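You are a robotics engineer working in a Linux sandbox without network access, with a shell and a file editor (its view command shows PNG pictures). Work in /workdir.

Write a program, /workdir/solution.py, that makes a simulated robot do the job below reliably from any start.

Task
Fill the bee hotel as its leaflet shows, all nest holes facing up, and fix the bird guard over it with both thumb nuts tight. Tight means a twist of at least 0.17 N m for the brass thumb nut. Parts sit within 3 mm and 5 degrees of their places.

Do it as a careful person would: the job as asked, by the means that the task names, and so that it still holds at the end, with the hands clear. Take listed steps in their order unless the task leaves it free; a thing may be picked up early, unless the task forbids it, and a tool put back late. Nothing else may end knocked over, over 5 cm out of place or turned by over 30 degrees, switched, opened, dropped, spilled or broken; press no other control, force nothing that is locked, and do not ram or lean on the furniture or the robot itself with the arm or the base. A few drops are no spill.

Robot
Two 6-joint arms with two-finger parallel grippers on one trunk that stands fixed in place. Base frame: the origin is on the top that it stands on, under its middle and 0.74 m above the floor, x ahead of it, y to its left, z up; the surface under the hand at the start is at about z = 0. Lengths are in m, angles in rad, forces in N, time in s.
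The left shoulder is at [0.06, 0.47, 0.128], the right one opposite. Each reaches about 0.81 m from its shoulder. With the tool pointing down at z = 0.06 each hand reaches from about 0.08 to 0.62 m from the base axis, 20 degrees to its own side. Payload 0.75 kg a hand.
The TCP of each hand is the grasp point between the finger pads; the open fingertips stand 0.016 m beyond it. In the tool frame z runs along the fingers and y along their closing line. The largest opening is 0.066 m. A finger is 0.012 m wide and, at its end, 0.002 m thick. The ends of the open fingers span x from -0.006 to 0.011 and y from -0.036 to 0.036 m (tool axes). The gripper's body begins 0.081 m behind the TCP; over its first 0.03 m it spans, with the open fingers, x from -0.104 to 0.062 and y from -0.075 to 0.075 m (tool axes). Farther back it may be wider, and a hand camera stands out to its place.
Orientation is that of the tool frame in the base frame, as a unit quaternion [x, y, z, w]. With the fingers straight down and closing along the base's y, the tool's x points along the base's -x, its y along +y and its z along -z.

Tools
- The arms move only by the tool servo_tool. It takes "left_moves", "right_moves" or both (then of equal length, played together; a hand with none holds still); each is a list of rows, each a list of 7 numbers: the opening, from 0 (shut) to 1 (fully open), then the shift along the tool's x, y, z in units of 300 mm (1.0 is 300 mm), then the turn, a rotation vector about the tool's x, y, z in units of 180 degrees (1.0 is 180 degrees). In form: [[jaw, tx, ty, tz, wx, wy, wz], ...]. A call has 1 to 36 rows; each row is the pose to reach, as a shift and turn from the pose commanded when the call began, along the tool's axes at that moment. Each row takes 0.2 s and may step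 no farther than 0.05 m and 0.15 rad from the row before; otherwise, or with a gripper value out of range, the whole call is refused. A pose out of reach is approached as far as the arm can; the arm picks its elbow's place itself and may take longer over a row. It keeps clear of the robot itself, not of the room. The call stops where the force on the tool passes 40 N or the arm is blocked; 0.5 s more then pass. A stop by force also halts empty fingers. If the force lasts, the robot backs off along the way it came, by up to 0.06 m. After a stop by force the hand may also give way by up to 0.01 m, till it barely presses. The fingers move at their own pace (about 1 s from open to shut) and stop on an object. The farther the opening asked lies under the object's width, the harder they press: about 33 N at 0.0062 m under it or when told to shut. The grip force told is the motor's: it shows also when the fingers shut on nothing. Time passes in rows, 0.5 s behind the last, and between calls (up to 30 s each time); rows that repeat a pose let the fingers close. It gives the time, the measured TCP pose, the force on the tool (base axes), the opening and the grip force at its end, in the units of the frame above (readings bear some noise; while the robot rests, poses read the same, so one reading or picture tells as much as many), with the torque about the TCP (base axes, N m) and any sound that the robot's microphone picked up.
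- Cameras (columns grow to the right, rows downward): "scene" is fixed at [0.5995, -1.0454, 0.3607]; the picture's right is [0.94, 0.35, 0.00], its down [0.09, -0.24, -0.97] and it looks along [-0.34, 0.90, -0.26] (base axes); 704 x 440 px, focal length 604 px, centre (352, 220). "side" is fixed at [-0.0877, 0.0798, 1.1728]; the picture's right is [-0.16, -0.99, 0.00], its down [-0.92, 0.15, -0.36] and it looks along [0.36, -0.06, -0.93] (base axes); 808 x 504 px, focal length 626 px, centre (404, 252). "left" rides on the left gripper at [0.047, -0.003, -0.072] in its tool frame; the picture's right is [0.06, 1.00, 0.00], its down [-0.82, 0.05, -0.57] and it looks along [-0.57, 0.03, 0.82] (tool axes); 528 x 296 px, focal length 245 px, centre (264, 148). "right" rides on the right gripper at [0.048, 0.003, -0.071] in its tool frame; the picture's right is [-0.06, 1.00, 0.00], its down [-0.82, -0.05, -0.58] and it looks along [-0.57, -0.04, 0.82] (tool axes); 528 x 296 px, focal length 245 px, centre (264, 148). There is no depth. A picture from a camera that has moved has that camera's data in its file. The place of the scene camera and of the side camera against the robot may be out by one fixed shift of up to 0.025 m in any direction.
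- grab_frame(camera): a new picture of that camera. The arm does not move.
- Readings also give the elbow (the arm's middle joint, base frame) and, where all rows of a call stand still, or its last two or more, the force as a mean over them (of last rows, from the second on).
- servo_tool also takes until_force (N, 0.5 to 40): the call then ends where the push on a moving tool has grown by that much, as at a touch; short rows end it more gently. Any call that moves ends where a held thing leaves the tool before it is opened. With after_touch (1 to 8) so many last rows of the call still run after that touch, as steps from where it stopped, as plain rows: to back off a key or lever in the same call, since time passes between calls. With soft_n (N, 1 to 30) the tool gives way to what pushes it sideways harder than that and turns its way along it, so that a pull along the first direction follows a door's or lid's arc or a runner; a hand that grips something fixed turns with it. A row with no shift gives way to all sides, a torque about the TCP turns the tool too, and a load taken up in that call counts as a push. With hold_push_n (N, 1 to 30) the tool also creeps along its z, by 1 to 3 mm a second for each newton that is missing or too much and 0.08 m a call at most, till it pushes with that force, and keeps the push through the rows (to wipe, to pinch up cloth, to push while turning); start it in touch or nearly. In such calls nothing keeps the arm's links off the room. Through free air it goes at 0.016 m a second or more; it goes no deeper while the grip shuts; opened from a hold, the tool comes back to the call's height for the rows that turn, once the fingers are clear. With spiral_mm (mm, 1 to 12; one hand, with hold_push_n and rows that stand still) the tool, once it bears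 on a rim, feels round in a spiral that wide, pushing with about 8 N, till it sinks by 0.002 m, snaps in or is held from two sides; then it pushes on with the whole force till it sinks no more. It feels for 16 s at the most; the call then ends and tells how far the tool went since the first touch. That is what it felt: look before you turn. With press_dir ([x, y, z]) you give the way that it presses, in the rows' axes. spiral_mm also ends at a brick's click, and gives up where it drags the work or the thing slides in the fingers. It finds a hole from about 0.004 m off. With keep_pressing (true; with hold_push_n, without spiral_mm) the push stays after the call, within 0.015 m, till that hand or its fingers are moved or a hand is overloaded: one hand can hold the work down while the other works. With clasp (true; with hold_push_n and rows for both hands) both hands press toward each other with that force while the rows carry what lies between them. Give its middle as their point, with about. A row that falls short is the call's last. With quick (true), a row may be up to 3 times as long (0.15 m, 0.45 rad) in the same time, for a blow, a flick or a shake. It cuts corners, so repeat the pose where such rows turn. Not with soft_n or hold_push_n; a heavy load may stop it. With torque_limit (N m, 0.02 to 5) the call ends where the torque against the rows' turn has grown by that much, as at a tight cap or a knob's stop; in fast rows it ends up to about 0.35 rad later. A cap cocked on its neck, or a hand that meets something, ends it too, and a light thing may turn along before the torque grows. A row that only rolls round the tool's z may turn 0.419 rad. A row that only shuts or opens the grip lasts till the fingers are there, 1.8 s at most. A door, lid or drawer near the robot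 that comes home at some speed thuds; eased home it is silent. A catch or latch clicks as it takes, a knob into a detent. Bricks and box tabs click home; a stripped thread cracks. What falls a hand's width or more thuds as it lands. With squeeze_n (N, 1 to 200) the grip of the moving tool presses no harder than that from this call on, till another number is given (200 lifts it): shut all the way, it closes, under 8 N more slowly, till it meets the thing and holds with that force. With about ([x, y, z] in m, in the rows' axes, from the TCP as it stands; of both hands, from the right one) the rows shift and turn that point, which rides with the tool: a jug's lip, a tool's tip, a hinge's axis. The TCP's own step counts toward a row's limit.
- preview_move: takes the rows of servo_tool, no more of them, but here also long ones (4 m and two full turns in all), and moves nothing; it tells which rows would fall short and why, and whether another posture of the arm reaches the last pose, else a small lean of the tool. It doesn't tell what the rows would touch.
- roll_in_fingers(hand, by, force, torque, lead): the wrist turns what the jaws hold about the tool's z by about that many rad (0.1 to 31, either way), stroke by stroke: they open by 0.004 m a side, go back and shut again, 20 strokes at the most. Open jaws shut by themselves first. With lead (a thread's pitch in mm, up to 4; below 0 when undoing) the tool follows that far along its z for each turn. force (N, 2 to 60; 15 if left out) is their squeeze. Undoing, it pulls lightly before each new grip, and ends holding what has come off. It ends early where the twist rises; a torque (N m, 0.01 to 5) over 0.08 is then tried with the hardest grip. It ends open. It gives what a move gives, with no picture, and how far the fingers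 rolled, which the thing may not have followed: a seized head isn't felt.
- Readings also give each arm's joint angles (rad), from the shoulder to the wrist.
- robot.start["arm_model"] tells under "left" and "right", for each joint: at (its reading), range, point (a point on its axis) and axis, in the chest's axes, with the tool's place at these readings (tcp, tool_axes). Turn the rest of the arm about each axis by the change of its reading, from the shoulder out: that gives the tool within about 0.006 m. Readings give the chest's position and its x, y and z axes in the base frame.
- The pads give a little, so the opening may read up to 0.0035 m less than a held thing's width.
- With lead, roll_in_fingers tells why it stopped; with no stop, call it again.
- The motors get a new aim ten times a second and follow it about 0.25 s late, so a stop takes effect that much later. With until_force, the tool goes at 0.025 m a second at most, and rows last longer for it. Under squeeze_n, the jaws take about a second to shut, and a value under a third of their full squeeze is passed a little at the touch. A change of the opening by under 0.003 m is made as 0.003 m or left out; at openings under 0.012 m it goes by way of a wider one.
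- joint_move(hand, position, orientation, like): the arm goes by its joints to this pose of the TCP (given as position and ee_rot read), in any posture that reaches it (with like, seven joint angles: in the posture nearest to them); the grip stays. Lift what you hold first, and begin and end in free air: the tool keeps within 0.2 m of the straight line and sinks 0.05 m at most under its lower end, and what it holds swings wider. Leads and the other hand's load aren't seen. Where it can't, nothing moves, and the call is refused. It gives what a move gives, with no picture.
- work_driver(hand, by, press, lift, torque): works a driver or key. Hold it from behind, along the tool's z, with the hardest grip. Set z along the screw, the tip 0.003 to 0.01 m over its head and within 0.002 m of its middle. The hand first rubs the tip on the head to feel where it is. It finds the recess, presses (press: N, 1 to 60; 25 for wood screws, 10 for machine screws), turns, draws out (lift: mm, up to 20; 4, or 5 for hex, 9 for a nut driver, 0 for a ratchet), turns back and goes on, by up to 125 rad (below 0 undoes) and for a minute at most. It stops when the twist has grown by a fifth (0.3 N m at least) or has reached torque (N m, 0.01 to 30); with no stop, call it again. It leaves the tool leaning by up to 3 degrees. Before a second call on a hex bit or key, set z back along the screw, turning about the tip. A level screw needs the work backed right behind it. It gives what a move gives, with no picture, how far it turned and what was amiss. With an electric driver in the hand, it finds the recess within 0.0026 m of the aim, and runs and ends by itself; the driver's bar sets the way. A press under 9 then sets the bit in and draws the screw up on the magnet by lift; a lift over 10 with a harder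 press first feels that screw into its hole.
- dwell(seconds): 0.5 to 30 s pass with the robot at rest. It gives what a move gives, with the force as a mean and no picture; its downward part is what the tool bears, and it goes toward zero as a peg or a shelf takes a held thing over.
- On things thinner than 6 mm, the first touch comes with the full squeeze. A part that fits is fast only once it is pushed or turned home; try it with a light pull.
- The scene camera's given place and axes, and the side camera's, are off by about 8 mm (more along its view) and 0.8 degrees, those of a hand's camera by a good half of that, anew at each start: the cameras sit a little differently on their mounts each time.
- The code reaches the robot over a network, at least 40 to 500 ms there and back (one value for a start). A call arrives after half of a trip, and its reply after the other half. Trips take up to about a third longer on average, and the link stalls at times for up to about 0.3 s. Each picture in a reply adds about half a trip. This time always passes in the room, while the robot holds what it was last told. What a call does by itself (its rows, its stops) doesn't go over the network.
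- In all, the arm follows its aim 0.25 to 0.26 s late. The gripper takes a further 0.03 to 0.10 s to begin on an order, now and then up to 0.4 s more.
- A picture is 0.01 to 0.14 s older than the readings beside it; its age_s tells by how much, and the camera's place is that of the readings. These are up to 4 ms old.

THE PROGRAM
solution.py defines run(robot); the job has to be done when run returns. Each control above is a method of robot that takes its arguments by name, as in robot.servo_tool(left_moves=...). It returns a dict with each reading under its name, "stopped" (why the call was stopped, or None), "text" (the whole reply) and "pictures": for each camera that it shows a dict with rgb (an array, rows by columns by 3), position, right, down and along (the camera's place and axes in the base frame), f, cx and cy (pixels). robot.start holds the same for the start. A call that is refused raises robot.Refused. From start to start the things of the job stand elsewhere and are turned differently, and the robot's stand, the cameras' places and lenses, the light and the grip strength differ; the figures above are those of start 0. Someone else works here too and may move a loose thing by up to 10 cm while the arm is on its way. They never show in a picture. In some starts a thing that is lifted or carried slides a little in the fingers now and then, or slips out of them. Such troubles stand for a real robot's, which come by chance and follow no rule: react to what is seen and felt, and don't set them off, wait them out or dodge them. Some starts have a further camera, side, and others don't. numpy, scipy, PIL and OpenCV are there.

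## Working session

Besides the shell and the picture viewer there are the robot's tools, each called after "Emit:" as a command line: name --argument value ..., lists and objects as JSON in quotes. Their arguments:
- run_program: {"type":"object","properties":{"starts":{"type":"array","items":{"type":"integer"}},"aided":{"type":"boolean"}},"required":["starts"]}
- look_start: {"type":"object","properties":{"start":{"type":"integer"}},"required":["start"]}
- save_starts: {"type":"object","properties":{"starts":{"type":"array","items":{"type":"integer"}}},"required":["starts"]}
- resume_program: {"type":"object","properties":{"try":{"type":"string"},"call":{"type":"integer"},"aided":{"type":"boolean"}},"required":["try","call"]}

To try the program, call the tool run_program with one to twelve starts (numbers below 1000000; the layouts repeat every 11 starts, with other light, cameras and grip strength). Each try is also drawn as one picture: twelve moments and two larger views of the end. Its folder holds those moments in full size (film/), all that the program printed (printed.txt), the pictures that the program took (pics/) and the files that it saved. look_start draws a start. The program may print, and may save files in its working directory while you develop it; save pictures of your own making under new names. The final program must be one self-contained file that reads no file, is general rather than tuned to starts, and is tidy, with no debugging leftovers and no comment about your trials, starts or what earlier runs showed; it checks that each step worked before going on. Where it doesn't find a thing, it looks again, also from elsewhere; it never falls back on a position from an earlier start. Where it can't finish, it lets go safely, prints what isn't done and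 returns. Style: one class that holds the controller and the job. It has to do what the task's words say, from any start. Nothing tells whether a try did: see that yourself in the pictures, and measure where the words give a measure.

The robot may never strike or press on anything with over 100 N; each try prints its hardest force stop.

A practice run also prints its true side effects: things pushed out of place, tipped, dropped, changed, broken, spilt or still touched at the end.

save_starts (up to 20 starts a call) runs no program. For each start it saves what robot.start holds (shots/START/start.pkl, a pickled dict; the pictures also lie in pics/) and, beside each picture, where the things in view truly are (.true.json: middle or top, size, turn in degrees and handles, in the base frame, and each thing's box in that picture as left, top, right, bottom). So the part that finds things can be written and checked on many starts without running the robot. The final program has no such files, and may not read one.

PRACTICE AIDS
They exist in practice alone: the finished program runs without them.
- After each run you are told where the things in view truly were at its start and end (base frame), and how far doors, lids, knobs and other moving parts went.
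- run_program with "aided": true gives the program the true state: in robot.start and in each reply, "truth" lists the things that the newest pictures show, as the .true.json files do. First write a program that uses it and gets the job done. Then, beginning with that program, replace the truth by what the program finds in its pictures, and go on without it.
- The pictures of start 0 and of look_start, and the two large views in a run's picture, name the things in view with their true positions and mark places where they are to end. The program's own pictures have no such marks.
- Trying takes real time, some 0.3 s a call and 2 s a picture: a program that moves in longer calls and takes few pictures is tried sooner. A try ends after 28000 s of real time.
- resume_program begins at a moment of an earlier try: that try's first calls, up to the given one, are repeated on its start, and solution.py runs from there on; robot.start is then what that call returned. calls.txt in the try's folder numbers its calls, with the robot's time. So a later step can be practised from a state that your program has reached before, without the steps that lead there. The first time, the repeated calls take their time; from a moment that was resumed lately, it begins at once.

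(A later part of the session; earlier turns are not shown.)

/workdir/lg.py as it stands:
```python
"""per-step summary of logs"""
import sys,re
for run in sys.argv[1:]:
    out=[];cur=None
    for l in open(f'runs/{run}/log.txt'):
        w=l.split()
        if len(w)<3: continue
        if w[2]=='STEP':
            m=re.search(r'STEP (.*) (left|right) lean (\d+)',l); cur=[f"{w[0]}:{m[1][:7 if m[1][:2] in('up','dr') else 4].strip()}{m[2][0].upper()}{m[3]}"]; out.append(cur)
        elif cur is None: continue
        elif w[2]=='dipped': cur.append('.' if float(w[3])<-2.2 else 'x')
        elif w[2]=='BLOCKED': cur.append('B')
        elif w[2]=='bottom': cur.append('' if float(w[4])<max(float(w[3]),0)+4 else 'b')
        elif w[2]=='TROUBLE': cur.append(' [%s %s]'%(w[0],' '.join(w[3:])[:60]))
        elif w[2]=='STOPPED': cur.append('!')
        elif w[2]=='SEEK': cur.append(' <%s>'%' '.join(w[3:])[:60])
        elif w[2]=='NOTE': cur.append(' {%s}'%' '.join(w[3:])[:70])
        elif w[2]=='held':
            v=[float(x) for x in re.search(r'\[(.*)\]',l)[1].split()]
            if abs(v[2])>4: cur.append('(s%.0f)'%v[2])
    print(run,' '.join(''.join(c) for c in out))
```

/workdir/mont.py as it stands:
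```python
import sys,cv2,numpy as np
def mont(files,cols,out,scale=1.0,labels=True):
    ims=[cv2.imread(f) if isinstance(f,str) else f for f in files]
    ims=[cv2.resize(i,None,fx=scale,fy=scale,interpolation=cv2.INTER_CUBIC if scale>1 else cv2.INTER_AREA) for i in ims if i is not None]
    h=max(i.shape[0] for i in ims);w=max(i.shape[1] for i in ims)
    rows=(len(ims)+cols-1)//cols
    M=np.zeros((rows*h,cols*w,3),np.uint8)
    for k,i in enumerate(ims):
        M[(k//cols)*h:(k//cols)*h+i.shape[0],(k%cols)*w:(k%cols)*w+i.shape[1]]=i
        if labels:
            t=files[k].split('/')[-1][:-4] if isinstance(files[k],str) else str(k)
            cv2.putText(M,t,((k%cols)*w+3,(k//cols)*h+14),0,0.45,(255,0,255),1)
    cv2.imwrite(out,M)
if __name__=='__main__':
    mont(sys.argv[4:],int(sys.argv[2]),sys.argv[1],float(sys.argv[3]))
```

Emit:
run_program --starts '[17,18,19,20,21,22]'

```text
start 17: the program ran to its end; ended at 2003 s after 1046 calls; force stops 0; side effects: none; picture: runs/021_start17/film.png
truly, at the start (base frame, m): bee hotel case middle [0.357, 0.043, 0.069], turned -176.0 degrees; long divider middle [0.213, 0.278, 0.03], turned -68.0 degrees; short divider middle [0.382, -0.198, 0.03], turned -81.0 degrees; short divider middle [0.294, -0.409, 0.03], turned -85.0 degrees; drilled oak block middle [0.474, -0.214, 0.04], turned -27.0 degrees; tube holder middle [0.598, -0.103, 0.038], turned 18.0 degrees; drilled birch log middle [0.567, -0.015, 0.04], turned 17.0 degrees; bamboo bundle middle [0.125, -0.168, 0.04], turned 62.0 degrees; drilled blue block middle [0.652, -0.26, 0.04], turned 35.0 degrees; reed bundle middle [0.386, -0.473, 0.04], turned -25.0 degrees; card nest tube middle [0.247, -0.159, 0.047], turned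 -96.0 degrees; card nest tube middle [0.242, -0.201, 0.047], turned -96.0 degrees; card nest tube middle [0.238, -0.243, 0.047], turned -96.0 degrees; card nest tube middle [0.234, -0.285, 0.047], turned -96.0 degrees; lacewing loft middle [0.343, 0.308, 0.042], turned -87.0 degrees; bird guard middle [0.462, 0.313, 0.01], turned 88.0 degrees
truly, at the end (base frame, m): bee hotel case middle [0.353, 0.052, 0.069], turned -175.0 degrees; long divider middle [0.35, 0.09, 0.042], turned 5.0 degrees; short divider middle [0.382, 0.093, 0.042], turned -85.0 degrees; short divider middle [0.319, 0.087, 0.042], turned -85.0 degrees; drilled oak block middle [0.41, 0.129, 0.052], turned 95.0 degrees; tube holder middle [0.349, 0.122, 0.05], turned 95.0 degrees; drilled birch log middle [0.282, 0.117, 0.052], turned 5.0 degrees; bamboo bundle middle [0.415, 0.065, 0.052], turned 125.0 degrees; drilled blue block middle [0.353, 0.058, 0.052], turned 95.0 degrees; reed bundle middle [0.291, 0.054, 0.052], turned 64.0 degrees; card nest tube middle [0.362, 0.11, 0.07], turned -67.0 degrees; card nest tube middle [0.36, 0.135, 0.07], turned -70.0 degrees; card nest tube middle [0.335, 0.133, 0.07], turned -40.0 degrees; card nest tube middle [0.337, 0.108, 0.07], turned -39.0 degrees; lacewing loft middle [0.359, -0.017, 0.054], turned -175.0 degrees; bird guard middle [0.35, 0.091, 0.126], turned 5.0 degrees

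start 18: the program ran to its end; ended at 2071 s after 1103 calls; force stops 0; side effects: none; picture: runs/021_start18/film.png
truly, at the start (base frame, m): bee hotel case middle [0.363, 0.065, 0.069], turned -84.0 degrees; long divider middle [0.257, 0.37, 0.03], turned -89.0 degrees; short divider middle [0.35, -0.219, 0.03], turned -89.0 degrees; short divider middle [0.319, -0.36, 0.03], turned -90.0 degrees; drilled oak block middle [0.627, -0.299, 0.04], turned -108.0 degrees; tube holder middle [0.405, -0.224, 0.038], turned -165.0 degrees; drilled birch log middle [0.405, -0.128, 0.04], turned 16.0 degrees; bamboo bundle middle [0.107, -0.069, 0.04], turned 139.0 degrees; drilled blue block middle [0.606, -0.143, 0.04], turned -70.0 degrees; reed bundle middle [0.537, -0.344, 0.04], turned 164.0 degrees; card nest tube middle [0.23, -0.161, 0.047], turned -70.0 degrees; card nest tube middle [0.244, -0.201, 0.047], turned -70.0 degrees; card nest tube middle [0.258, -0.24, 0.047], turned -70.0 degrees; card nest tube middle [0.273, -0.28, 0.047], turned -70.0 degrees; lacewing loft middle [0.147, 0.128, 0.042], turned -82.0 degrees; bird guard middle [0.377, 0.359, 0.01], turned 98.0 degrees
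truly, at the end (base frame, m): bee hotel case middle [0.349, 0.068, 0.069], turned -88.0 degrees; long divider middle [0.31, 0.066, 0.042], turned -88.0 degrees; short divider middle [0.311, 0.034, 0.042], turned 3.0 degrees; short divider middle [0.309, 0.098, 0.042], turned -178.0 degrees; drilled oak block middle [0.275, 0.128, 0.052], turned 2.0 degrees; tube holder middle [0.279, 0.066, 0.05], turned -178.0 degrees; drilled birch log middle [0.28, 0.0, 0.052], turned 32.0 degrees; bamboo bundle middle [0.339, 0.13, 0.052], turned 152.0 degrees; drilled blue block middle [0.342, 0.067, 0.052], turned 2.0 degrees; reed bundle middle [0.346, 0.002, 0.052], turned -144.0 degrees; card nest tube middle [0.266, 0.078, 0.07], turned 91.0 degrees; card nest tube middle [0.292, 0.054, 0.07], turned -72.0 degrees; card nest tube middle [0.291, 0.079, 0.07], turned -51.0 degrees; card nest tube middle [0.268, 0.053, 0.07], turned -46.0 degrees; lacewing loft middle [0.417, 0.068, 0.054], turned -88.0 degrees; bird guard middle [0.309, 0.066, 0.126], turned 92.0 degrees

start 19: the program ran to its end; ended at 1777 s after 964 calls; force stops 0; side effects: none; picture: runs/021_start19/film.png
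truly, at the start (base frame, m): bee hotel case middle [0.36, 0.009, 0.069], turned -90.0 degrees; long divider middle [0.187, 0.16, 0.03], turned -94.0 degrees; short divider middle [0.306, -0.215, 0.03], turned -92.0 degrees; short divider middle [0.341, -0.397, 0.03], turned -114.0 degrees; drilled oak block middle [0.626, -0.176, 0.04], turned -152.0 degrees; tube holder middle [0.679, -0.307, 0.038], turned 43.0 degrees; drilled birch log middle [0.095, -0.135, 0.04], turned 0.0 degrees; bamboo bundle middle [0.462, -0.328, 0.04], turned 74.0 degrees; drilled blue block middle [0.53, -0.14, 0.04], turned 167.0 degrees; reed bundle middle [0.539, -0.351, 0.04], turned 89.0 degrees; card nest tube middle [0.249, -0.195, 0.047], turned -85.0 degrees; card nest tube middle [0.252, -0.237, 0.047], turned -85.0 degrees; card nest tube middle [0.256, -0.279, 0.047], turned -85.0 degrees; card nest tube middle [0.26, -0.321, 0.047], turned -85.0 degrees; lacewing loft middle [0.097, 0.165, 0.042], turned 93.0 degrees; bird guard middle [0.402, 0.317, 0.01], turned 116.0 degrees
truly, at the end (base frame, m): bee hotel case middle [0.352, 0.014, 0.069], turned -92.0 degrees; long divider middle [0.314, 0.016, 0.042], turned -92.0 degrees; short divider middle [0.312, -0.017, 0.042], turned -2.0 degrees; short divider middle [0.315, 0.048, 0.042], turned -2.0 degrees; drilled oak block middle [0.284, 0.081, 0.052], turned -92.0 degrees; tube holder middle [0.282, 0.016, 0.05], turned 88.0 degrees; drilled birch log middle [0.278, -0.047, 0.052], turned -34.0 degrees; bamboo bundle middle [0.347, 0.077, 0.052], turned 96.0 degrees; drilled blue block middle [0.346, 0.015, 0.052], turned 178.0 degrees; reed bundle middle [0.343, -0.049, 0.052], turned 149.0 degrees; card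 nest tube middle [0.295, 0.029, 0.07], turned -81.0 degrees; card nest tube middle [0.27, 0.029, 0.07], turned -78.0 degrees; card nest tube middle [0.269, 0.003, 0.07], turned -61.0 degrees; card nest tube middle [0.294, 0.003, 0.07], turned -62.0 degrees; lacewing loft middle [0.42, 0.011, 0.054], turned -93.0 degrees; bird guard middle [0.312, 0.016, 0.126], turned 87.0 degrees

start 20: the program ran to its end; ended at 2073 s after 1143 calls; force stops 0; side effects: none; picture: runs/021_start20/film.png
truly, at the start (base frame, m): bee hotel case middle [0.333, 0.063, 0.069], turned -176.0 degrees; long divider middle [0.123, 0.238, 0.03], turned -112.0 degrees; short divider middle [0.413, -0.156, 0.03], turned -116.0 degrees; short divider middle [0.324, -0.39, 0.03], turned -92.0 degrees; drilled oak block middle [0.267, -0.388, 0.04], turned 88.0 degrees; tube holder middle [0.385, -0.33, 0.038], turned 87.0 degrees; drilled birch log middle [0.532, -0.248, 0.04], turned -161.0 degrees; bamboo bundle middle [0.523, -0.35, 0.04], turned 77.0 degrees; drilled blue block middle [0.683, -0.249, 0.04], turned -98.0 degrees; reed bundle middle [0.223, -0.437, 0.04], turned -175.0 degrees; card nest tube middle [0.256, -0.156, 0.047], turned -85.0 degrees; card nest tube middle [0.259, -0.198, 0.047], turned -85.0 degrees; card nest tube middle [0.263, -0.24, 0.047], turned -85.0 degrees; card nest tube middle [0.266, -0.281, 0.047], turned -85.0 degrees; lacewing loft middle [0.33, 0.32, 0.042], turned -88.0 degrees; bird guard middle [0.45, 0.358, 0.01], turned -95.0 degrees
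truly, at the end (base frame, m): bee hotel case middle [0.326, 0.076, 0.069], turned -177.0 degrees; long divider middle [0.324, 0.114, 0.042], turned -177.0 degrees; short divider middle [0.357, 0.116, 0.042], turned -87.0 degrees; short divider middle [0.293, 0.113, 0.042], turned -87.0 degrees; drilled oak block middle [0.386, 0.151, 0.052], turned -177.0 degrees; tube holder middle [0.324, 0.147, 0.05], turned -177.0 degrees; drilled birch log middle [0.26, 0.145, 0.052], turned -117.0 degrees; bamboo bundle middle [0.39, 0.087, 0.052], turned 122.0 degrees; drilled blue block middle [0.326, 0.083, 0.052], turned 3.0 degrees; reed bundle middle [0.263, 0.08, 0.052], turned 1.0 degrees; card nest tube middle [0.336, 0.16, 0.07], turned -54.0 degrees; card nest tube middle [0.311, 0.159, 0.07], turned -41.0 degrees; card nest tube middle [0.312, 0.134, 0.07], turned -32.0 degrees; card nest tube middle [0.337, 0.136, 0.07], turned -95.0 degrees; lacewing loft middle [0.329, 0.007, 0.054], turned -177.0 degrees; bird guard middle [0.324, 0.115, 0.126], turned -177.0 degrees

start 21: the program ran to its end; ended at 2394 s after 1259 calls; force stops 0; side effects: none; picture: runs/021_start21/film.png
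truly, at the start (base frame, m): bee hotel case middle [0.352, -0.012, 0.069], turned 95.0 degrees; long divider middle [0.153, 0.232, 0.03], turned -105.0 degrees; short divider middle [0.323, -0.235, 0.03], turned -90.0 degrees; short divider middle [0.321, -0.398, 0.03], turned -96.0 degrees; drilled oak block middle [0.568, -0.271, 0.04], turned -19.0 degrees; tube holder middle [0.254, -0.541, 0.038], turned 125.0 degrees; drilled birch log middle [0.147, -0.168, 0.04], turned 91.0 degrees; bamboo bundle middle [0.21, -0.414, 0.04], turned 144.0 degrees; drilled blue block middle [0.128, -0.086, 0.04], turned -171.0 degrees; reed bundle middle [0.387, -0.397, 0.04], turned -138.0 degrees; card nest tube middle [0.234, -0.217, 0.047], turned -78.0 degrees; card nest tube middle [0.243, -0.258, 0.047], turned -78.0 degrees; card nest tube middle [0.252, -0.3, 0.047], turned -78.0 degrees; card nest tube middle [0.261, -0.341, 0.047], turned -78.0 degrees; lacewing loft middle [0.33, 0.32, 0.042], turned -93.0 degrees; bird guard middle [0.446, 0.269, 0.01], turned -89.0 degrees
truly, at the end (base frame, m): bee hotel case middle [0.337, -0.011, 0.069], turned 94.0 degrees; long divider middle [0.376, -0.008, 0.042], turned -86.0 degrees; short divider middle [0.379, -0.041, 0.042], turned 3.0 degrees; short divider middle [0.374, 0.023, 0.042], turned -176.0 degrees; drilled oak block middle [0.412, -0.07, 0.052], turned 3.0 degrees; tube holder middle [0.409, -0.008, 0.05], turned 93.0 degrees; drilled birch log middle [0.403, 0.057, 0.052], turned 154.0 degrees; bamboo bundle middle [0.35, -0.076, 0.052], turned -87.0 degrees; drilled blue block middle [0.344, -0.011, 0.052], turned 94.0 degrees; reed bundle middle [0.341, 0.053, 0.052], turned -84.0 degrees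; card nest tube middle [0.397, -0.02, 0.07], turned -88.0 degrees; card nest tube middle [0.421, -0.019, 0.07], turned -79.0 degrees; card nest tube middle [0.42, 0.006, 0.07], turned 9.0 degrees; card nest tube middle [0.395, 0.005, 0.07], turned -105.0 degrees; lacewing loft middle [0.27, -0.016, 0.054], turned 94.0 degrees; bird guard middle [0.376, -0.009, 0.126], turned -86.0 degrees

start 22: the program ran to its end; ended at 1652 s after 982 calls; force stops 0; side effects: none; picture: runs/021_start22/film.png
truly, at the start (base frame, m): bee hotel case middle [0.344, -0.012, 0.069], turned -88.0 degrees; long divider middle [0.172, 0.292, 0.03], turned -90.0 degrees; short divider middle [0.244, -0.251, 0.03], turned -69.0 degrees; short divider middle [0.259, -0.422, 0.03], turned -76.0 degrees; drilled oak block middle [0.459, -0.31, 0.04], turned -75.0 degrees; tube holder middle [0.387, -0.575, 0.038], turned 67.0 degrees; drilled birch log middle [0.518, 0.027, 0.04], turned 8.0 degrees; bamboo bundle middle [0.348, -0.486, 0.04], turned -88.0 degrees; drilled blue block middle [0.532, -0.137, 0.04], turned -26.0 degrees; reed bundle middle [0.337, -0.322, 0.04], turned -1.0 degrees; card nest tube middle [0.177, -0.111, 0.047], turned -103.0 degrees; card nest tube middle [0.168, -0.152, 0.047], turned -103.0 degrees; card nest tube middle [0.158, -0.192, 0.047], turned -103.0 degrees; card nest tube middle [0.148, -0.233, 0.047], turned -103.0 degrees; lacewing loft middle [0.317, 0.301, 0.042], turned -89.0 degrees; bird guard middle [0.46, 0.265, 0.01], turned -84.0 degrees
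truly, at the end (base frame, m): bee hotel case middle [0.333, -0.011, 0.069], turned -91.0 degrees; long divider middle [0.295, -0.01, 0.042], turned -91.0 degrees; short divider middle [0.293, -0.042, 0.042], turned -2.0 degrees; short divider middle [0.295, 0.022, 0.042], turned -2.0 degrees; drilled oak block middle [0.264, 0.054, 0.052], turned -2.0 degrees; tube holder middle [0.263, -0.009, 0.05], turned -180.0 degrees; drilled birch log middle [0.261, -0.072, 0.052], turned 30.0 degrees; bamboo bundle middle [0.328, 0.053, 0.052], turned -31.0 degrees; drilled blue block middle [0.326, -0.011, 0.052], turned -2.0 degrees; reed bundle middle [0.325, -0.075, 0.052], turned 30.0 degrees; card nest tube middle [0.275, 0.004, 0.07], turned -107.0 degrees; card nest tube middle [0.276, -0.021, 0.07], turned -105.0 degrees; card nest tube middle [0.251, -0.022, 0.07], turned -109.0 degrees; card nest tube middle [0.25, 0.004, 0.07], turned -125.0 degrees; lacewing loft middle [0.4, -0.014, 0.054], turned -91.0 degrees; bird guard middle [0.295, -0.011, 0.126], turned -91.0 degrees
```

```bash
cd /workdir; python lg.py 021_start17 021_start18 021_start19 021_start20 021_start21 021_start22; cat runs/021_start*/printed.txt
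```

```text
021_start17 73:longL0. 109:shorR28.B.B.B.B. 199:shorR20. 233:loftL20. 270:bambL20. 300:blueR28. 334:reedR20. 367:oakR0 385:oakL0. 418:tubeR28 [427 the tube holder is not where it was] <[('tube holder', 0.64, 717, array([ 525., -113., 37.]), 0)]> 444:tubeR10 464:tubeL0. 497:bircL35x. 535:tubeL28. 569:tubeL35. 602:tubeR35.B. 649:tubeR35. 684:guarL0. 711:nutR0 734:nutL10. 765:screL1! {twist 0.28 n 5 idle 0.05} 895:nutR20. 923:screL0! {twist 0.30 n 13 idle 0.05}
021_start18 73:longL0. 107:shorR35. 143:shorR20. 180:loftL10. 217:bambL0. 248:blueR28. 281:reedR10. 312:oakR28. 344:tubeR20. 375:bircR0. 405:tubeR20. 439:tubeR20xxxxxxxxxxxxxx [565 the tube doesn't go in] <[('tube', 0.95, 402, array([ 582., -164., 7.]), 90)]> 596:up tubeR40 <[('tube', 0.91, 274, array([600., -99., 43.]), 1)]> 631:tubeR20. 665:tubeR20. 698:tubeR28. 733:guarL0. 762:nutR42. 794:screL0 {twist 0.03 n 16 idle 0.06}! {twist 0.29 n 4 idle 0.07} 939:nutR10. 967:screR0! {twist 0.31 n 13 idle 0.06}
021_start19 73:longL10. 113:shorR20. 155:shorR20. 193:loftL20x. 240:bambR28. 279:blueR20. 314:reedR10! [326 the reed bundle slipped out of the fingers] <[('reed bundle', 0.92, 1889, array([ 537., -352., 40.]), 0)]> 346:reedR10. 376:oakR28. 411:tubeR28. 441:bircR0. 472:tubeR10. 507:tubeR10. 547:tubeR10. 581:tubeR10x. 624:guarL10. 657:nutL28x. 695:screL0! {twist 0.30 n 14 idle 0.06} 817:nutR0. 846:screR0 {twist 0.28 n 8 idle 0.06}
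021_start20 73:longL0. 114:shorR28. {seat 0.91 3.1} <[('short divider', 0.84, 478, array([364., 105., 42.]), 1)]> 169:shorR20. {seat 0.98 3.2} <[('short divider', 0.87, 548, array([301., 98., 42.]), 3)]> 232:loftL10. 265:bambR35. 296:blueR35. 329:reedR20. 366:oakR0 386:oakL0x. 425:tubeR0 447:tubeL0. 480:bircR28. 513:tubeL28. 548:tubeL42xxxxxxxxx. 647:tubeR35xxxxxxx. 747:tubeR35. 779:guarL0. 809:nutL35xxx. 857:screL0 {twist 0.28 n 7 idle 0.06} 970:nutR20. 1000:screL0 {twist 0.03 n 16 idle 0.06} {twist 0.30 n 4 idle 0.05}
021_start21 73:longL10. 113:shorR10. 149:shorR20. 184:loftL10. 224:bambR10. 256:blueR20. 288:reedR28. 319:oakR10.b.b. 382:tubeR20. 413:bircL28. 447:tubeR20. 482:tubeR20. 514:tubeR20.b.Bxx.B.B [602 the tube has swung too far in the fingers] <[('tube', 0.93, 410, array([ 476., -326., 43.]), 0)]> 626:tubeR28x. 667:tubeR20. 701:guarL20xxxxx.Bx.bx. 825:nutR0. 856:screR0! {twist 0.27 n 16 idle 0.05} {twist 0.23 n 16 idle 0.05} {twist 0.23 n 16 idle 0.05} 1027:nutR28. 1057:screL0 {twist 0.02 n 16 idle 0.06}! {twist 0.21 n 16 idle 0.05} {twist 0.22 n 16 idle 0.05} {twist 0.25 n 16 idle 0.05}
021_start22 74:longL10. 112:shorR20. 158:shorR10. 200:loftL28.B.B.B. 265:bambR20. 296:blueR10. 326:reedR0. 356:oakR20. 387:tubeR10. 419:bircL35. 455:tubeR10. 488:tubeR10x. 532:tubeR10x.B(s5). 587:tubeR10. 620:guarL20. 652:nutR20xxxxx. 723:screL0! {twist 0.32 n 15 idle 0.06} 842:nutR10. 868:screR0 {twist 0.29 n 6 idle 0.06}
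```

View /workdir/runs/021_start21/film.png

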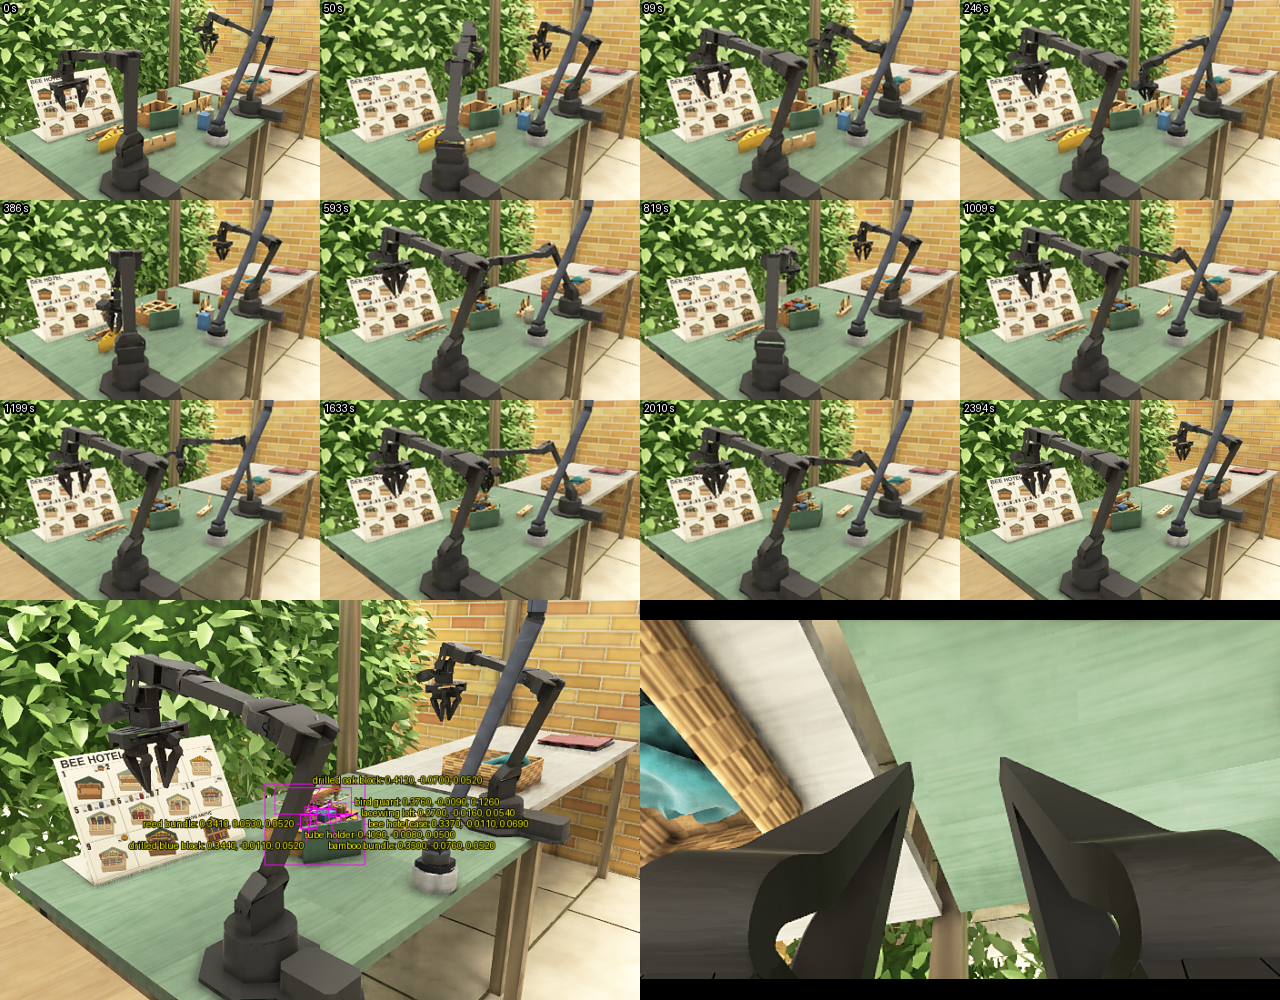

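```bash
cd /workdir; sed -n '/^439 /,/^580 /p' runs/021_start18/log.txt | grep -v '~' | cut -c1-130 | sed 's/  */ /g' | head -110
```

```text
439 775 sight case match 0.82 n 247 [-0.04 0.31 0.65 0.08 0.09 0.17]
439 775 sight tube holder match 0.87 n 183 [-0.2 0.63 0.52 -0.08 -0.07 0.31]
439 775 sight tube match 0.72 n 60 [ 0.45 -0.11 -2.98 1.23 0.33 0.01]
439 775 CHECKPOINT 11 call 439
439 775 STEP tube right lean 20 cost 1.4 goal [0.31 0.05 0.03]
444 789 sight case match 0.97 n 97 [-1.1 -0.27 -0.15 0.06 0.12 0.15]
444 789 sight rack match 0.95 n 117 [-0.55 1.48 0.33 0.01 -0.03 -0.3 ]
447 796 sight tube match 0.76 n 47 [-0.39 -0.33 -0.12 0.01 -0.01 0. ]
450 803 approached 2 [0.45 0.3 1.14] 0.45
451 805 gripped 11.10 7.70
453 806 held match 0.80/0.79 n 52 [-0.29 -1.27 -0.64 -0.9 0.13 0.22] gap 11.10
455 812 held match 0.75/0.79 n 52 [ 0.08 -0.79 -0.02 -0.54 -0.04 -0.07] gap 11.10
455 812 sight case match 0.86 n 231 [ 0.13 -0.19 0.29 0.06 -0.05 -0.01]
455 812 sight tube holder match 0.93 n 45 [ 0.37 -0.09 -0.09 0.04 0.13 0.35]
457 814 held match 0.73/0.75 n 51 [-0.14 0.09 0.15 0.07 0.08 0.13] gap 11.10
457 814 sight case match 0.88 n 260 [ 0.04 -0.03 0.48 0.03 0. 0.02]
457 814 sight tube holder match 0.96 n 47 [-0.01 0.1 0.01 -0.01 -0.03 0.02]
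462 826 approached 5 [ 0.31 0.1 -0.57] 0.31
464 827 held match 0.72/0.66 n 42 [-0.07 0.22 0.18 0.39 0.18 0.26] gap 11.10
464 827 dipped -1.32 [ 0.07 -0.3 0.48 0.13 -0.06]
467 830 held match 0.71/0.73 n 49 [-0.62 -0.86 0.35 -0.53 0.4 0.6 ] gap 11.10
467 830 sight case match 0.87 n 255 [-0.08 -0.13 0.22 0.05 0.02 -0.05]
467 830 sight tube holder match 0.98 n 48 [-0.01 -0.06 -0.16 0.03 -0.04 0.02]
468 833 approached 1 [0.18 0.1 1.51] 0.18
470 835 held match 0.80/0.82 n 40 [0. 1.01 0.68 1.69 0.03 0.1 ] gap 11.10
470 835 dipped -0.95 [ 0.04 -3.59 1.16 -0.07 -0.15]
473 838 held match 0.72/0.78 n 47 [-0.95 -0.89 0.42 -0.61 0.49 0.62] gap 11.10
473 838 sight case match 0.89 n 267 [-0.13 0.22 0.36 0.02 -0.01 0.02]
473 838 sight tube holder match 0.98 n 51 [-0.38 -0.52 -0.2 0.16 -0.13 -0.55]
480 856 approached 7 [-0.09 -0.37 -0.42] 0.37
482 857 held match 0.83/0.88 n 42 [-0.18 0.38 0.4 0.54 0.34 0.61] gap 11.10
482 857 dipped 0.18 [-0.06 1.51 0.57 0.37 0.25]
485 861 held match 0.91/0.91 n 47 [ 0.31 1.12 0.43 0.89 -0.26 -0.31] gap 11.10
485 861 sight case match 0.88 n 264 [-0.02 0.09 0.2 0.07 0.1 -0.05]
485 861 sight tube holder match 0.93 n 46 [ 0.07 0.13 -0.04 -0.05 0.04 0.06]
488 868 approached 3 [-0.11 0.09 -0.23] 0.11
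490 870 held match 0.85/0.90 n 41 [-0.01 -0.07 -0.08 -0.05 0.01 0. ] gap 11.10
490 870 dipped 0.41 [ 0.58 -1.45 -0.16 -0.09 -0.31]
493 873 held match 0.91/0.91 n 45 [-0.24 -0.32 0.37 -0.13 0.05 0.02] gap 11.10
493 873 sight case match 0.88 n 263 [-0.1 -0.03 0.38 0.09 0.06 0.03]
493 873 sight tube holder match 0.93 n 46 [ 0. -0.05 -0.09 0.02 -0.01 -0.18]
494 876 approached 1 [ 0.11 -0.24 -0.37] 0.24
496 877 held match 0.76/0.76 n 41 [-0.16 -0.23 -0.39 -0.1 0.26 0.42] gap 11.10
496 877 dipped 0.13 [-0.31 -1.09 -0.23 0.14 0.29]
499 881 held match 0.89/0.89 n 44 [-0.4 -0.4 0.42 -0.18 0.11 0.07] gap 11.10
499 881 sight case match 0.83 n 273 [-0.11 -0.3 0.64 0.05 -0.02 -0. ]
499 881 sight tube holder match 1.00 n 47 [-0.01 -0.13 -0.21 0.03 -0.03 0.05]
504 894 approached 5 [0.14 0.37 0.1 ] 0.37
506 895 held match 0.80/0.80 n 41 [-0.07 -0.06 -0.25 -0.05 0.15 0.25] gap 11.10
506 895 dipped 0.41 [ 1.1 -0.27 -0.01 0.12 0.06]
509 898 held match 0.93/0.91 n 45 [-1.12 -0.53 0.3 -0.3 0.66 0.82] gap 11.10
509 898 sight case match 0.86 n 266 [0.25 0.34 0.2 0.06 0.03 0.04]
509 898 sight tube holder match 0.96 n 50 [ 0.1 0.16 -0.05 -0.04 -0.01 -0.14]
513 908 approached 4 [ 0.33 -0.29 0.89] 0.33
515 910 held match 0.90/0.92 n 41 [-0.05 0.16 -0.09 0.33 0.16 0.33] gap 11.10
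515 910 dipped 0.95 [-0.13 1.8 0.21 0.06 0.01]
518 913 held match 0.85/0.85 n 47 [-0.45 0.14 -0. 0.12 0.25 0.31] gap 11.10
518 913 sight case match 0.90 n 259 [-0.08 -0. 0.06 0.06 -0. -0.03]
518 913 sight tube holder match 1.00 n 45 [ 0.01 0. -0.01 0.01 -0.03 -0.13]
522 924 approached 4 [0.31 0.01 0.01] 0.31
524 925 held match 0.90/0.93 n 41 [-0.01 0.24 0.1 0.18 0.01 0.04] gap 11.10
524 925 dipped 1.06 [ 0.23 -2.03 0.15 -0.01 -0.08]
527 928 held match 0.85/0.87 n 48 [-0.96 -0.89 -0.04 -0.58 0.63 0.74] gap 11.10
527 928 sight case match 0.86 n 268 [ 0.32 0.06 0.15 0.08 0.02 -0.03]
527 928 sight tube holder match 1.00 n 51 [ 0.07 -0.05 -0.06 0.01 0. 0.31]
529 934 approached 2 [ 0. 0.03 -1.21] 0.03
531 935 held match 0.93/0.95 n 41 [-0.03 0.41 -0.03 0.4 0.14 0.33] gap 11.10
531 935 dipped 0.69 [-0.05 1.42 0.41 -0.17 0.19]
534 938 held match 0.89/0.91 n 46 [ 0.01 0.64 0.13 0.5 -0.1 -0.11] gap 11.10
534 938 sight case match 0.84 n 278 [-0.18 -0.16 0.37 0.07 0.21 -0.02]
534 938 sight tube holder match 0.90 n 48 [-0.1 0.24 0.03 -0.09 -0.01 -0.01]
535 941 approached 1 [ 0.07 -0.1 0.55] 0.10
537 942 held match 0.93/0.95 n 40 [ 0.03 0.23 -0.16 0.17 0.02 0.08] gap 11.10
537 942 dipped 0.47 [ 1.55 -1.18 0.17 -0.09 -0.06]
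540 946 held match 0.89/0.91 n 45 [-0.68 0.02 0.13 0.05 0.38 0.45] gap 11.10
540 946 sight case match 0.84 n 277 [0.08 0.17 0.42 0.07 0.1 0.03]
540 946 sight tube holder match 0.90 n 50 [ 0.06 -0.02 -0.03 -0.01 0.04 -0.14]
542 951 approached 2 [0.23 0.27 1.11] 0.27
544 952 held match 0.88/0.90 n 40 [ 0.04 0.32 -0.05 0.32 -0.02 0.04] gap 11.10
544 952 dipped 0.34 [ 1.59 0.74 0.35 -0.16 -0.24]
547 956 held match 0.91/0.93 n 45 [-1.07 0.21 0.28 0.17 0.64 0.79] gap 11.10
547 956 sight case match 0.86 n 292 [-0.19 -0.24 0.35 0.07 0.13 -0.06]
547 956 sight tube holder match 0.98 n 46 [ 0.05 0.01 0.05 -0.01 0.02 -0.21]
548 959 approached 1 [-0.06 -0.04 0.09] 0.06
550 960 held match 0.95/0.95 n 40 [-0. 0.2 -0.31 0.17 0.06 0.15] gap 11.10
550 960 dipped 0.33 [-0.62 -0.82 0.28 -0.11 -0.12]
553 963 held match 0.83/0.85 n 48 [-1.31 -1.03 0.11 -0.7 0.85 0.93] gap 11.10
553 963 sight case match 0.88 n 289 [0.17 0.15 0.46 0.09 0.13 0.05]
553 963 sight tube holder match 0.96 n 50 [ 0.02 -0. 0.13 -0. 0.02 0.02]
554 966 approached 1 [-0.11 -0.16 1.21] 0.16
556 968 held match 0.85/0.88 n 40 [ 0.08 0.54 -0.39 0.4 0.01 0.14] gap 11.10
556 968 dipped -0.63 [ 1.07 3.1 0.45 0.03 -0.15]
559 971 held match 0.85/0.87 n 47 [-0.77 -0.1 0.14 -0.06 0.46 0.52] gap 11.10
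559 971 sight case match 0.89 n 289 [-0.19 -0.1 0.3 0.04 0.11 -0.01]
559 971 sight tube holder match 0.96 n 50 [ 0.04 -0.05 -0.06 0. 0.02 -0.1 ]
562 979 approached 3 [ 0.2 -0.05 0.12] 0.20
564 980 held match 0.88/0.88 n 41 [-0. 0.52 0.1 0.51 0.08 0.31] gap 11.10
564 980 dipped -0.17 [-0.17 -3.43 0.54 -0.04 0.02]
565 982 TROUBLE the tube doesn't go in
566 982 aside tube [ 550. -150. 42.] tilt 0.00
568 988 held match 0.83/0.90 n 45 [ 0.12 -0.03 -0.19 -0.04 -0.14 -0.23] gap 11.10
569 990 approached 1 [ 0.41 -0.69 -1.56] 0.72
596 1051 review case match 0.87 n 570 [-0.3 -0.31 0.63 -0.24 0.04 0.2 ]
596 1051 SEEK [('tube', 0.95, 402, array([ 582., -164., 7.]), 90)]
596 1051 STEP up tube right lean 40 tilt 90.26 0.00 cost 2.22
602 1073 sight tube match 0.94 n 145 [ 0.82 0.04 0.29 -0.1 0.05 -0. ]
605 1080 approached 2 [-0.29 0.38 -0.57] 0.38
606 1082 gripped 11.10 12.70
608 1084 held match 0.88/0.90 n 124 [-0.27 0.52 -0.54 0.96 0.6 0.01] gap 11.10
608 1084 aside tube [ 600. -100. 42.] tilt 0.00
```

```bash
cd /workdir; python sv.py 021_start18 457 464 496 515 -s 5 -b 200,20,340,150 -c 4 -o v/a.png; python sv.py 021_start18 457 464 496 515 -r -s 5 -b 200,20,340,150 -c 4 -o v/b.png; python -c "
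import cv2,numpy as np
a=np.vstack([cv2.imread('v/a.png'),cv2.imread('v/b.png')]); cv2.imwrite('v/a.png',cv2.resize(a,None,fx=.7,fy=.7,interpolation=cv2.INTER_AREA))"
```

```text
(no output)
```

View /workdir/v/a.png

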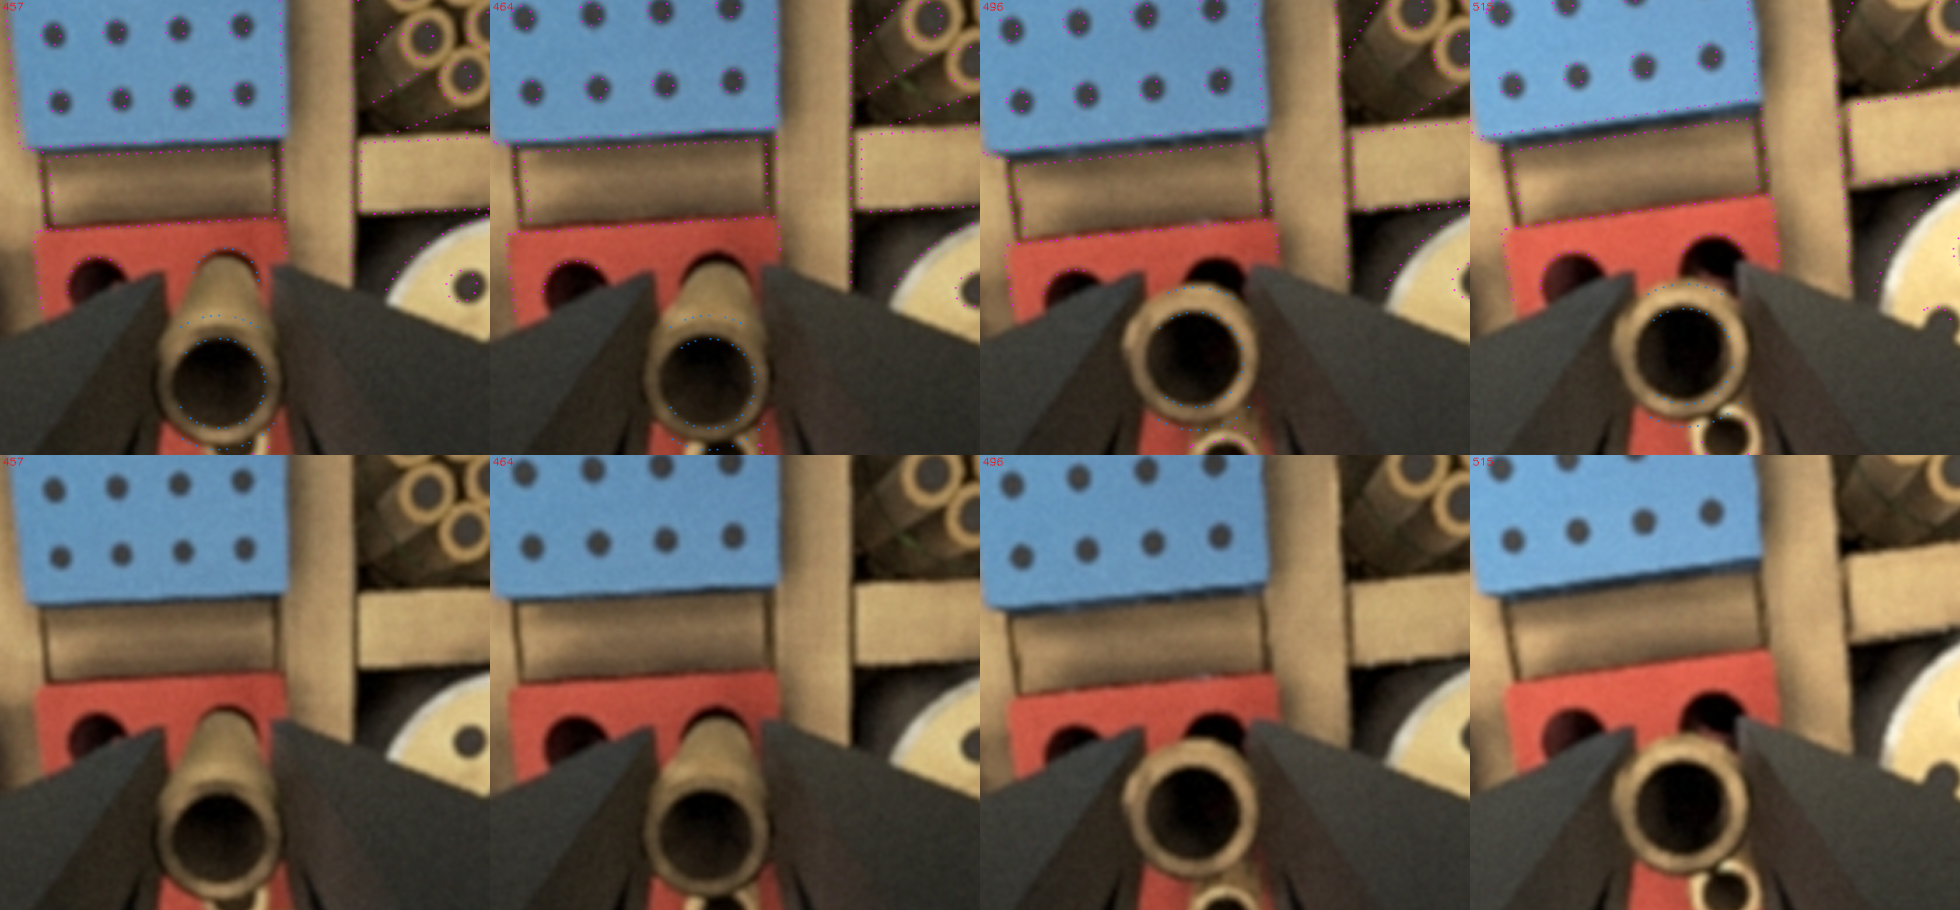

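```bash
cd /workdir; for a in "548 640" "647 745"; do set -- $a; awk -v a=$1 -v b=$2 '$1>=a && $1<=b' runs/021_start20/log.txt | grep -E "dipped|held|STEP|bottom" | cut -c1-130 | sed 's/  */ /g' ; done
```

```text
548 1000 STEP tube left lean 42 cost 2.8 goal [0.32 0.15 0.03]
563 1028 held match 0.90/0.89 n 119 [ 4.35 1.25 2.3 1.77 -5.42 0.31] gap 11.20
565 1033 held match 0.77/0.90 n 119 [-0.53 -0.35 0.14 -0.28 0.49 -0.11] gap 11.20
567 1036 held match 0.76/0.74 n 121 [ 0.34 0.08 -0.1 0.02 -0.22 -0.03] gap 11.20
573 1047 held match 0.81/0.83 n 118 [ 0.9 -0.61 0.28 -0.8 -0.12 -0.64] gap 11.20
573 1047 dipped 0.38 [ 0.44 0.57 -1.12 -0.04 -1.29]
576 1050 held match 0.83/0.82 n 104 [ 0.55 0.8 -1.09 0.67 -0.42 0.41] gap 11.20
579 1054 held match 0.76/0.74 n 115 [ 1.08 0.11 0.3 -0.07 -0.49 -0.15] gap 11.20
579 1054 dipped -0.79 [ 1.01 0.6 -0.58 -0.38 -0.86]
582 1057 held match 0.75/0.80 n 118 [-0.96 0.2 -0.01 0.36 0.34 0.33] gap 11.20
586 1064 held match 0.82/0.85 n 118 [-0.58 -0.04 1.11 -0.07 0.67 0.08] gap 11.20
586 1064 dipped 0.19 [-1.03 1.24 -0.51 0.7 -0.62]
589 1067 held match 0.68/0.69 n 119 [0.09 0.2 0.45 0.11 0.2 0.12] gap 11.20
593 1073 held match 0.84/0.82 n 120 [ 0.25 -0.25 0.12 -0.32 0.01 -0.25] gap 11.20
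593 1073 dipped -0.01 [ 2.01 0.53 -1.04 -0.1 -0.91]
596 1077 held match 0.87/0.92 n 117 [ 0.1 0.01 -1.11 0.09 -0.44 -0.02] gap 11.20
599 1081 held match 0.86/0.86 n 117 [ 0.48 -0.85 0.51 -0.76 -0.42 -0.66] gap 11.20
599 1081 dipped -0.64 [ 0.09 -0.49 -1.1 -0.3 -1.2 ]
602 1084 held match 0.76/0.78 n 117 [-0.78 0.54 -0.21 0.54 0.56 0.52] gap 11.20
605 1088 held match 0.88/0.90 n 118 [ 0.1 -0.03 0.04 -0.04 0.01 -0.02] gap 11.20
605 1088 dipped -0.98 [ 0.41 0.99 -0.51 -0.17 -0.42]
608 1092 held match 0.79/0.80 n 117 [ 0.06 0.24 -0.06 0.2 -0.05 0.14] gap 11.20
617 1109 held match 0.80/0.82 n 120 [ 0.18 -0.23 0.51 -0.23 -0.01 -0.17] gap 11.20
617 1109 dipped -0.25 [-1.32 -0.34 -0.74 -0.14 -0.7 ]
620 1112 held match 0.70/0.72 n 120 [-0.1 0.23 0.03 0.17 0.17 0.17] gap 11.20
624 1119 held match 0.89/0.89 n 123 [-0.75 -0.28 1.04 -0.17 0.53 -0.03] gap 11.20
624 1119 dipped -0.17 [ 1.27 1.08 -0.71 0.31 -0.79]
627 1122 held match 0.78/0.79 n 122 [-0.17 0.51 0.02 0.45 0.29 0.41] gap 11.20
630 1126 held match 0.84/0.87 n 121 [ 0.27 -0.81 0.37 -0.8 -0.21 -0.67] gap 11.20
630 1126 dipped 1.06 [-0.16 -1.02 -1.19 -0.18 -1.45]
633 1129 held match 0.78/0.78 n 123 [-0.14 0.22 -0.02 0.24 0.03 0.19] gap 11.20
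638 1136 held match 0.82/0.83 n 122 [-0.11 -0.25 -0.03 -0.27 0.29 -0.15] gap 11.20
638 1136 dipped -5.57 [ 2.68 2.35 -0.42 -0.52 -0.53]
647 1148 STEP tube right lean 35 cost 2.3 goal [0.32 0.12 0.03]
661 1175 held match 0.94/0.94 n 79 [ 0.8 -0.07 0.15 0.08 -0.65 -0.72] gap 11.20
663 1180 held match 0.91/0.92 n 79 [-0.12 -0.13 -0.12 -0.01 0.13 0.14] gap 11.20
665 1183 held match 0.84/0.84 n 76 [ 0.15 3.49 -0.05 2.35 -0.16 -0.2 ] gap 11.20
675 1204 held match 0.89/0.89 n 74 [-0.06 1.42 0.08 1. 0.07 0.05] gap 11.20
675 1204 dipped 0.10 [ 0.36 1.64 0.91 0.13 -0.15]
678 1208 held match 0.92/0.88 n 73 [-0.07 -0.29 -0.07 -0.06 0.03 0.04] gap 11.20
687 1226 held match 0.90/0.91 n 75 [-0.01 0.41 -0.02 0.31 0.01 0. ] gap 11.20
687 1226 dipped 0.44 [ 0.43 -0.2 0.15 0.03 -0.27]
690 1230 held match 0.84/0.93 n 74 [-0.03 -0.49 -1.01 1.53 0.02 -0. ] gap 11.20
695 1239 held match 0.89/0.95 n 73 [ 0.04 1.64 0.12 1.01 -0.04 -0.06] gap 11.20
695 1239 dipped -0.71 [ 1.16 1.2 1.12 -0.04 -0.27]
698 1242 held match 0.87/0.89 n 73 [-0.15 -0.63 0.14 -0.32 0.18 0.18] gap 11.20
701 1246 held match 0.85/0.89 n 73 [ 0.15 0.92 0.3 0.68 -0.19 -0.19] gap 11.20
701 1246 dipped -0.94 [ 0.61 3.07 0.79 -0.01 -0.08]
704 1249 held match 0.80/0.81 n 74 [-0.28 -2.72 -0.06 -1.73 0.23 0.24] gap 11.20
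709 1258 held match 0.89/0.88 n 72 [ 0.29 2.8 0.04 1.83 -0.2 -0.2 ] gap 11.20
709 1258 dipped -0.51 [ 1.78 1.98 1.69 -0.38 -0.16]
712 1262 held match 0.85/0.84 n 71 [-0.19 -1.83 -0. -1.14 0.17 0.18] gap 11.20
719 1276 held match 0.91/0.87 n 72 [ 0.19 2.26 0.1 1.44 -0.14 -0.15] gap 11.20
719 1276 dipped -0.32 [-0.18 1.55 1.38 -0.12 -0.45]
722 1279 held match 0.90/0.93 n 72 [-0.02 -0.83 0.07 -0.5 -0.06 -0.06] gap 11.20
728 1290 held match 0.82/0.86 n 72 [ 0.08 1.75 -0.1 1.27 -0.06 -0.07] gap 11.20
728 1290 dipped -0.22 [ 1.57 -0.64 1.27 -0.25 -0.12]
731 1294 held match 0.87/0.87 n 74 [-0.27 -1.31 0.06 -0.78 0.28 0.27] gap 11.20
737 1305 held match 0.82/0.86 n 72 [ 0.27 1.35 0.18 0.88 -0.14 -0.12] gap 11.20
737 1305 dipped -5.55 [ 0.23 4.5 1.37 -0.07 -0.31]
744 1316 held match 0.50/0.56 n 6 [ 0.29 -0.12 0.47 -0.05 -0.3 -0.27] gap 11.20
744 1316 bottom 0.50 1.29
```

```bash
cd /workdir; cat > both.sh <<'E'
run=$1; box=$2; s=$3; shift 3
python sv.py $run "$@" -s $s -b $box -c $# -o v/a.png; python sv.py $run "$@" -r -s $s -b $box -c $# -o v/b.png; python -c "
import cv2,numpy as np
cv2.imwrite('v/a.png',np.vstack([cv2.imread('v/a.png'),cv2.imread('v/b.png')]))"
E
sh both.sh 021_start20 230,50,300,200 4 661 663 665 675 678 687 737
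```

```text
(no output)
```

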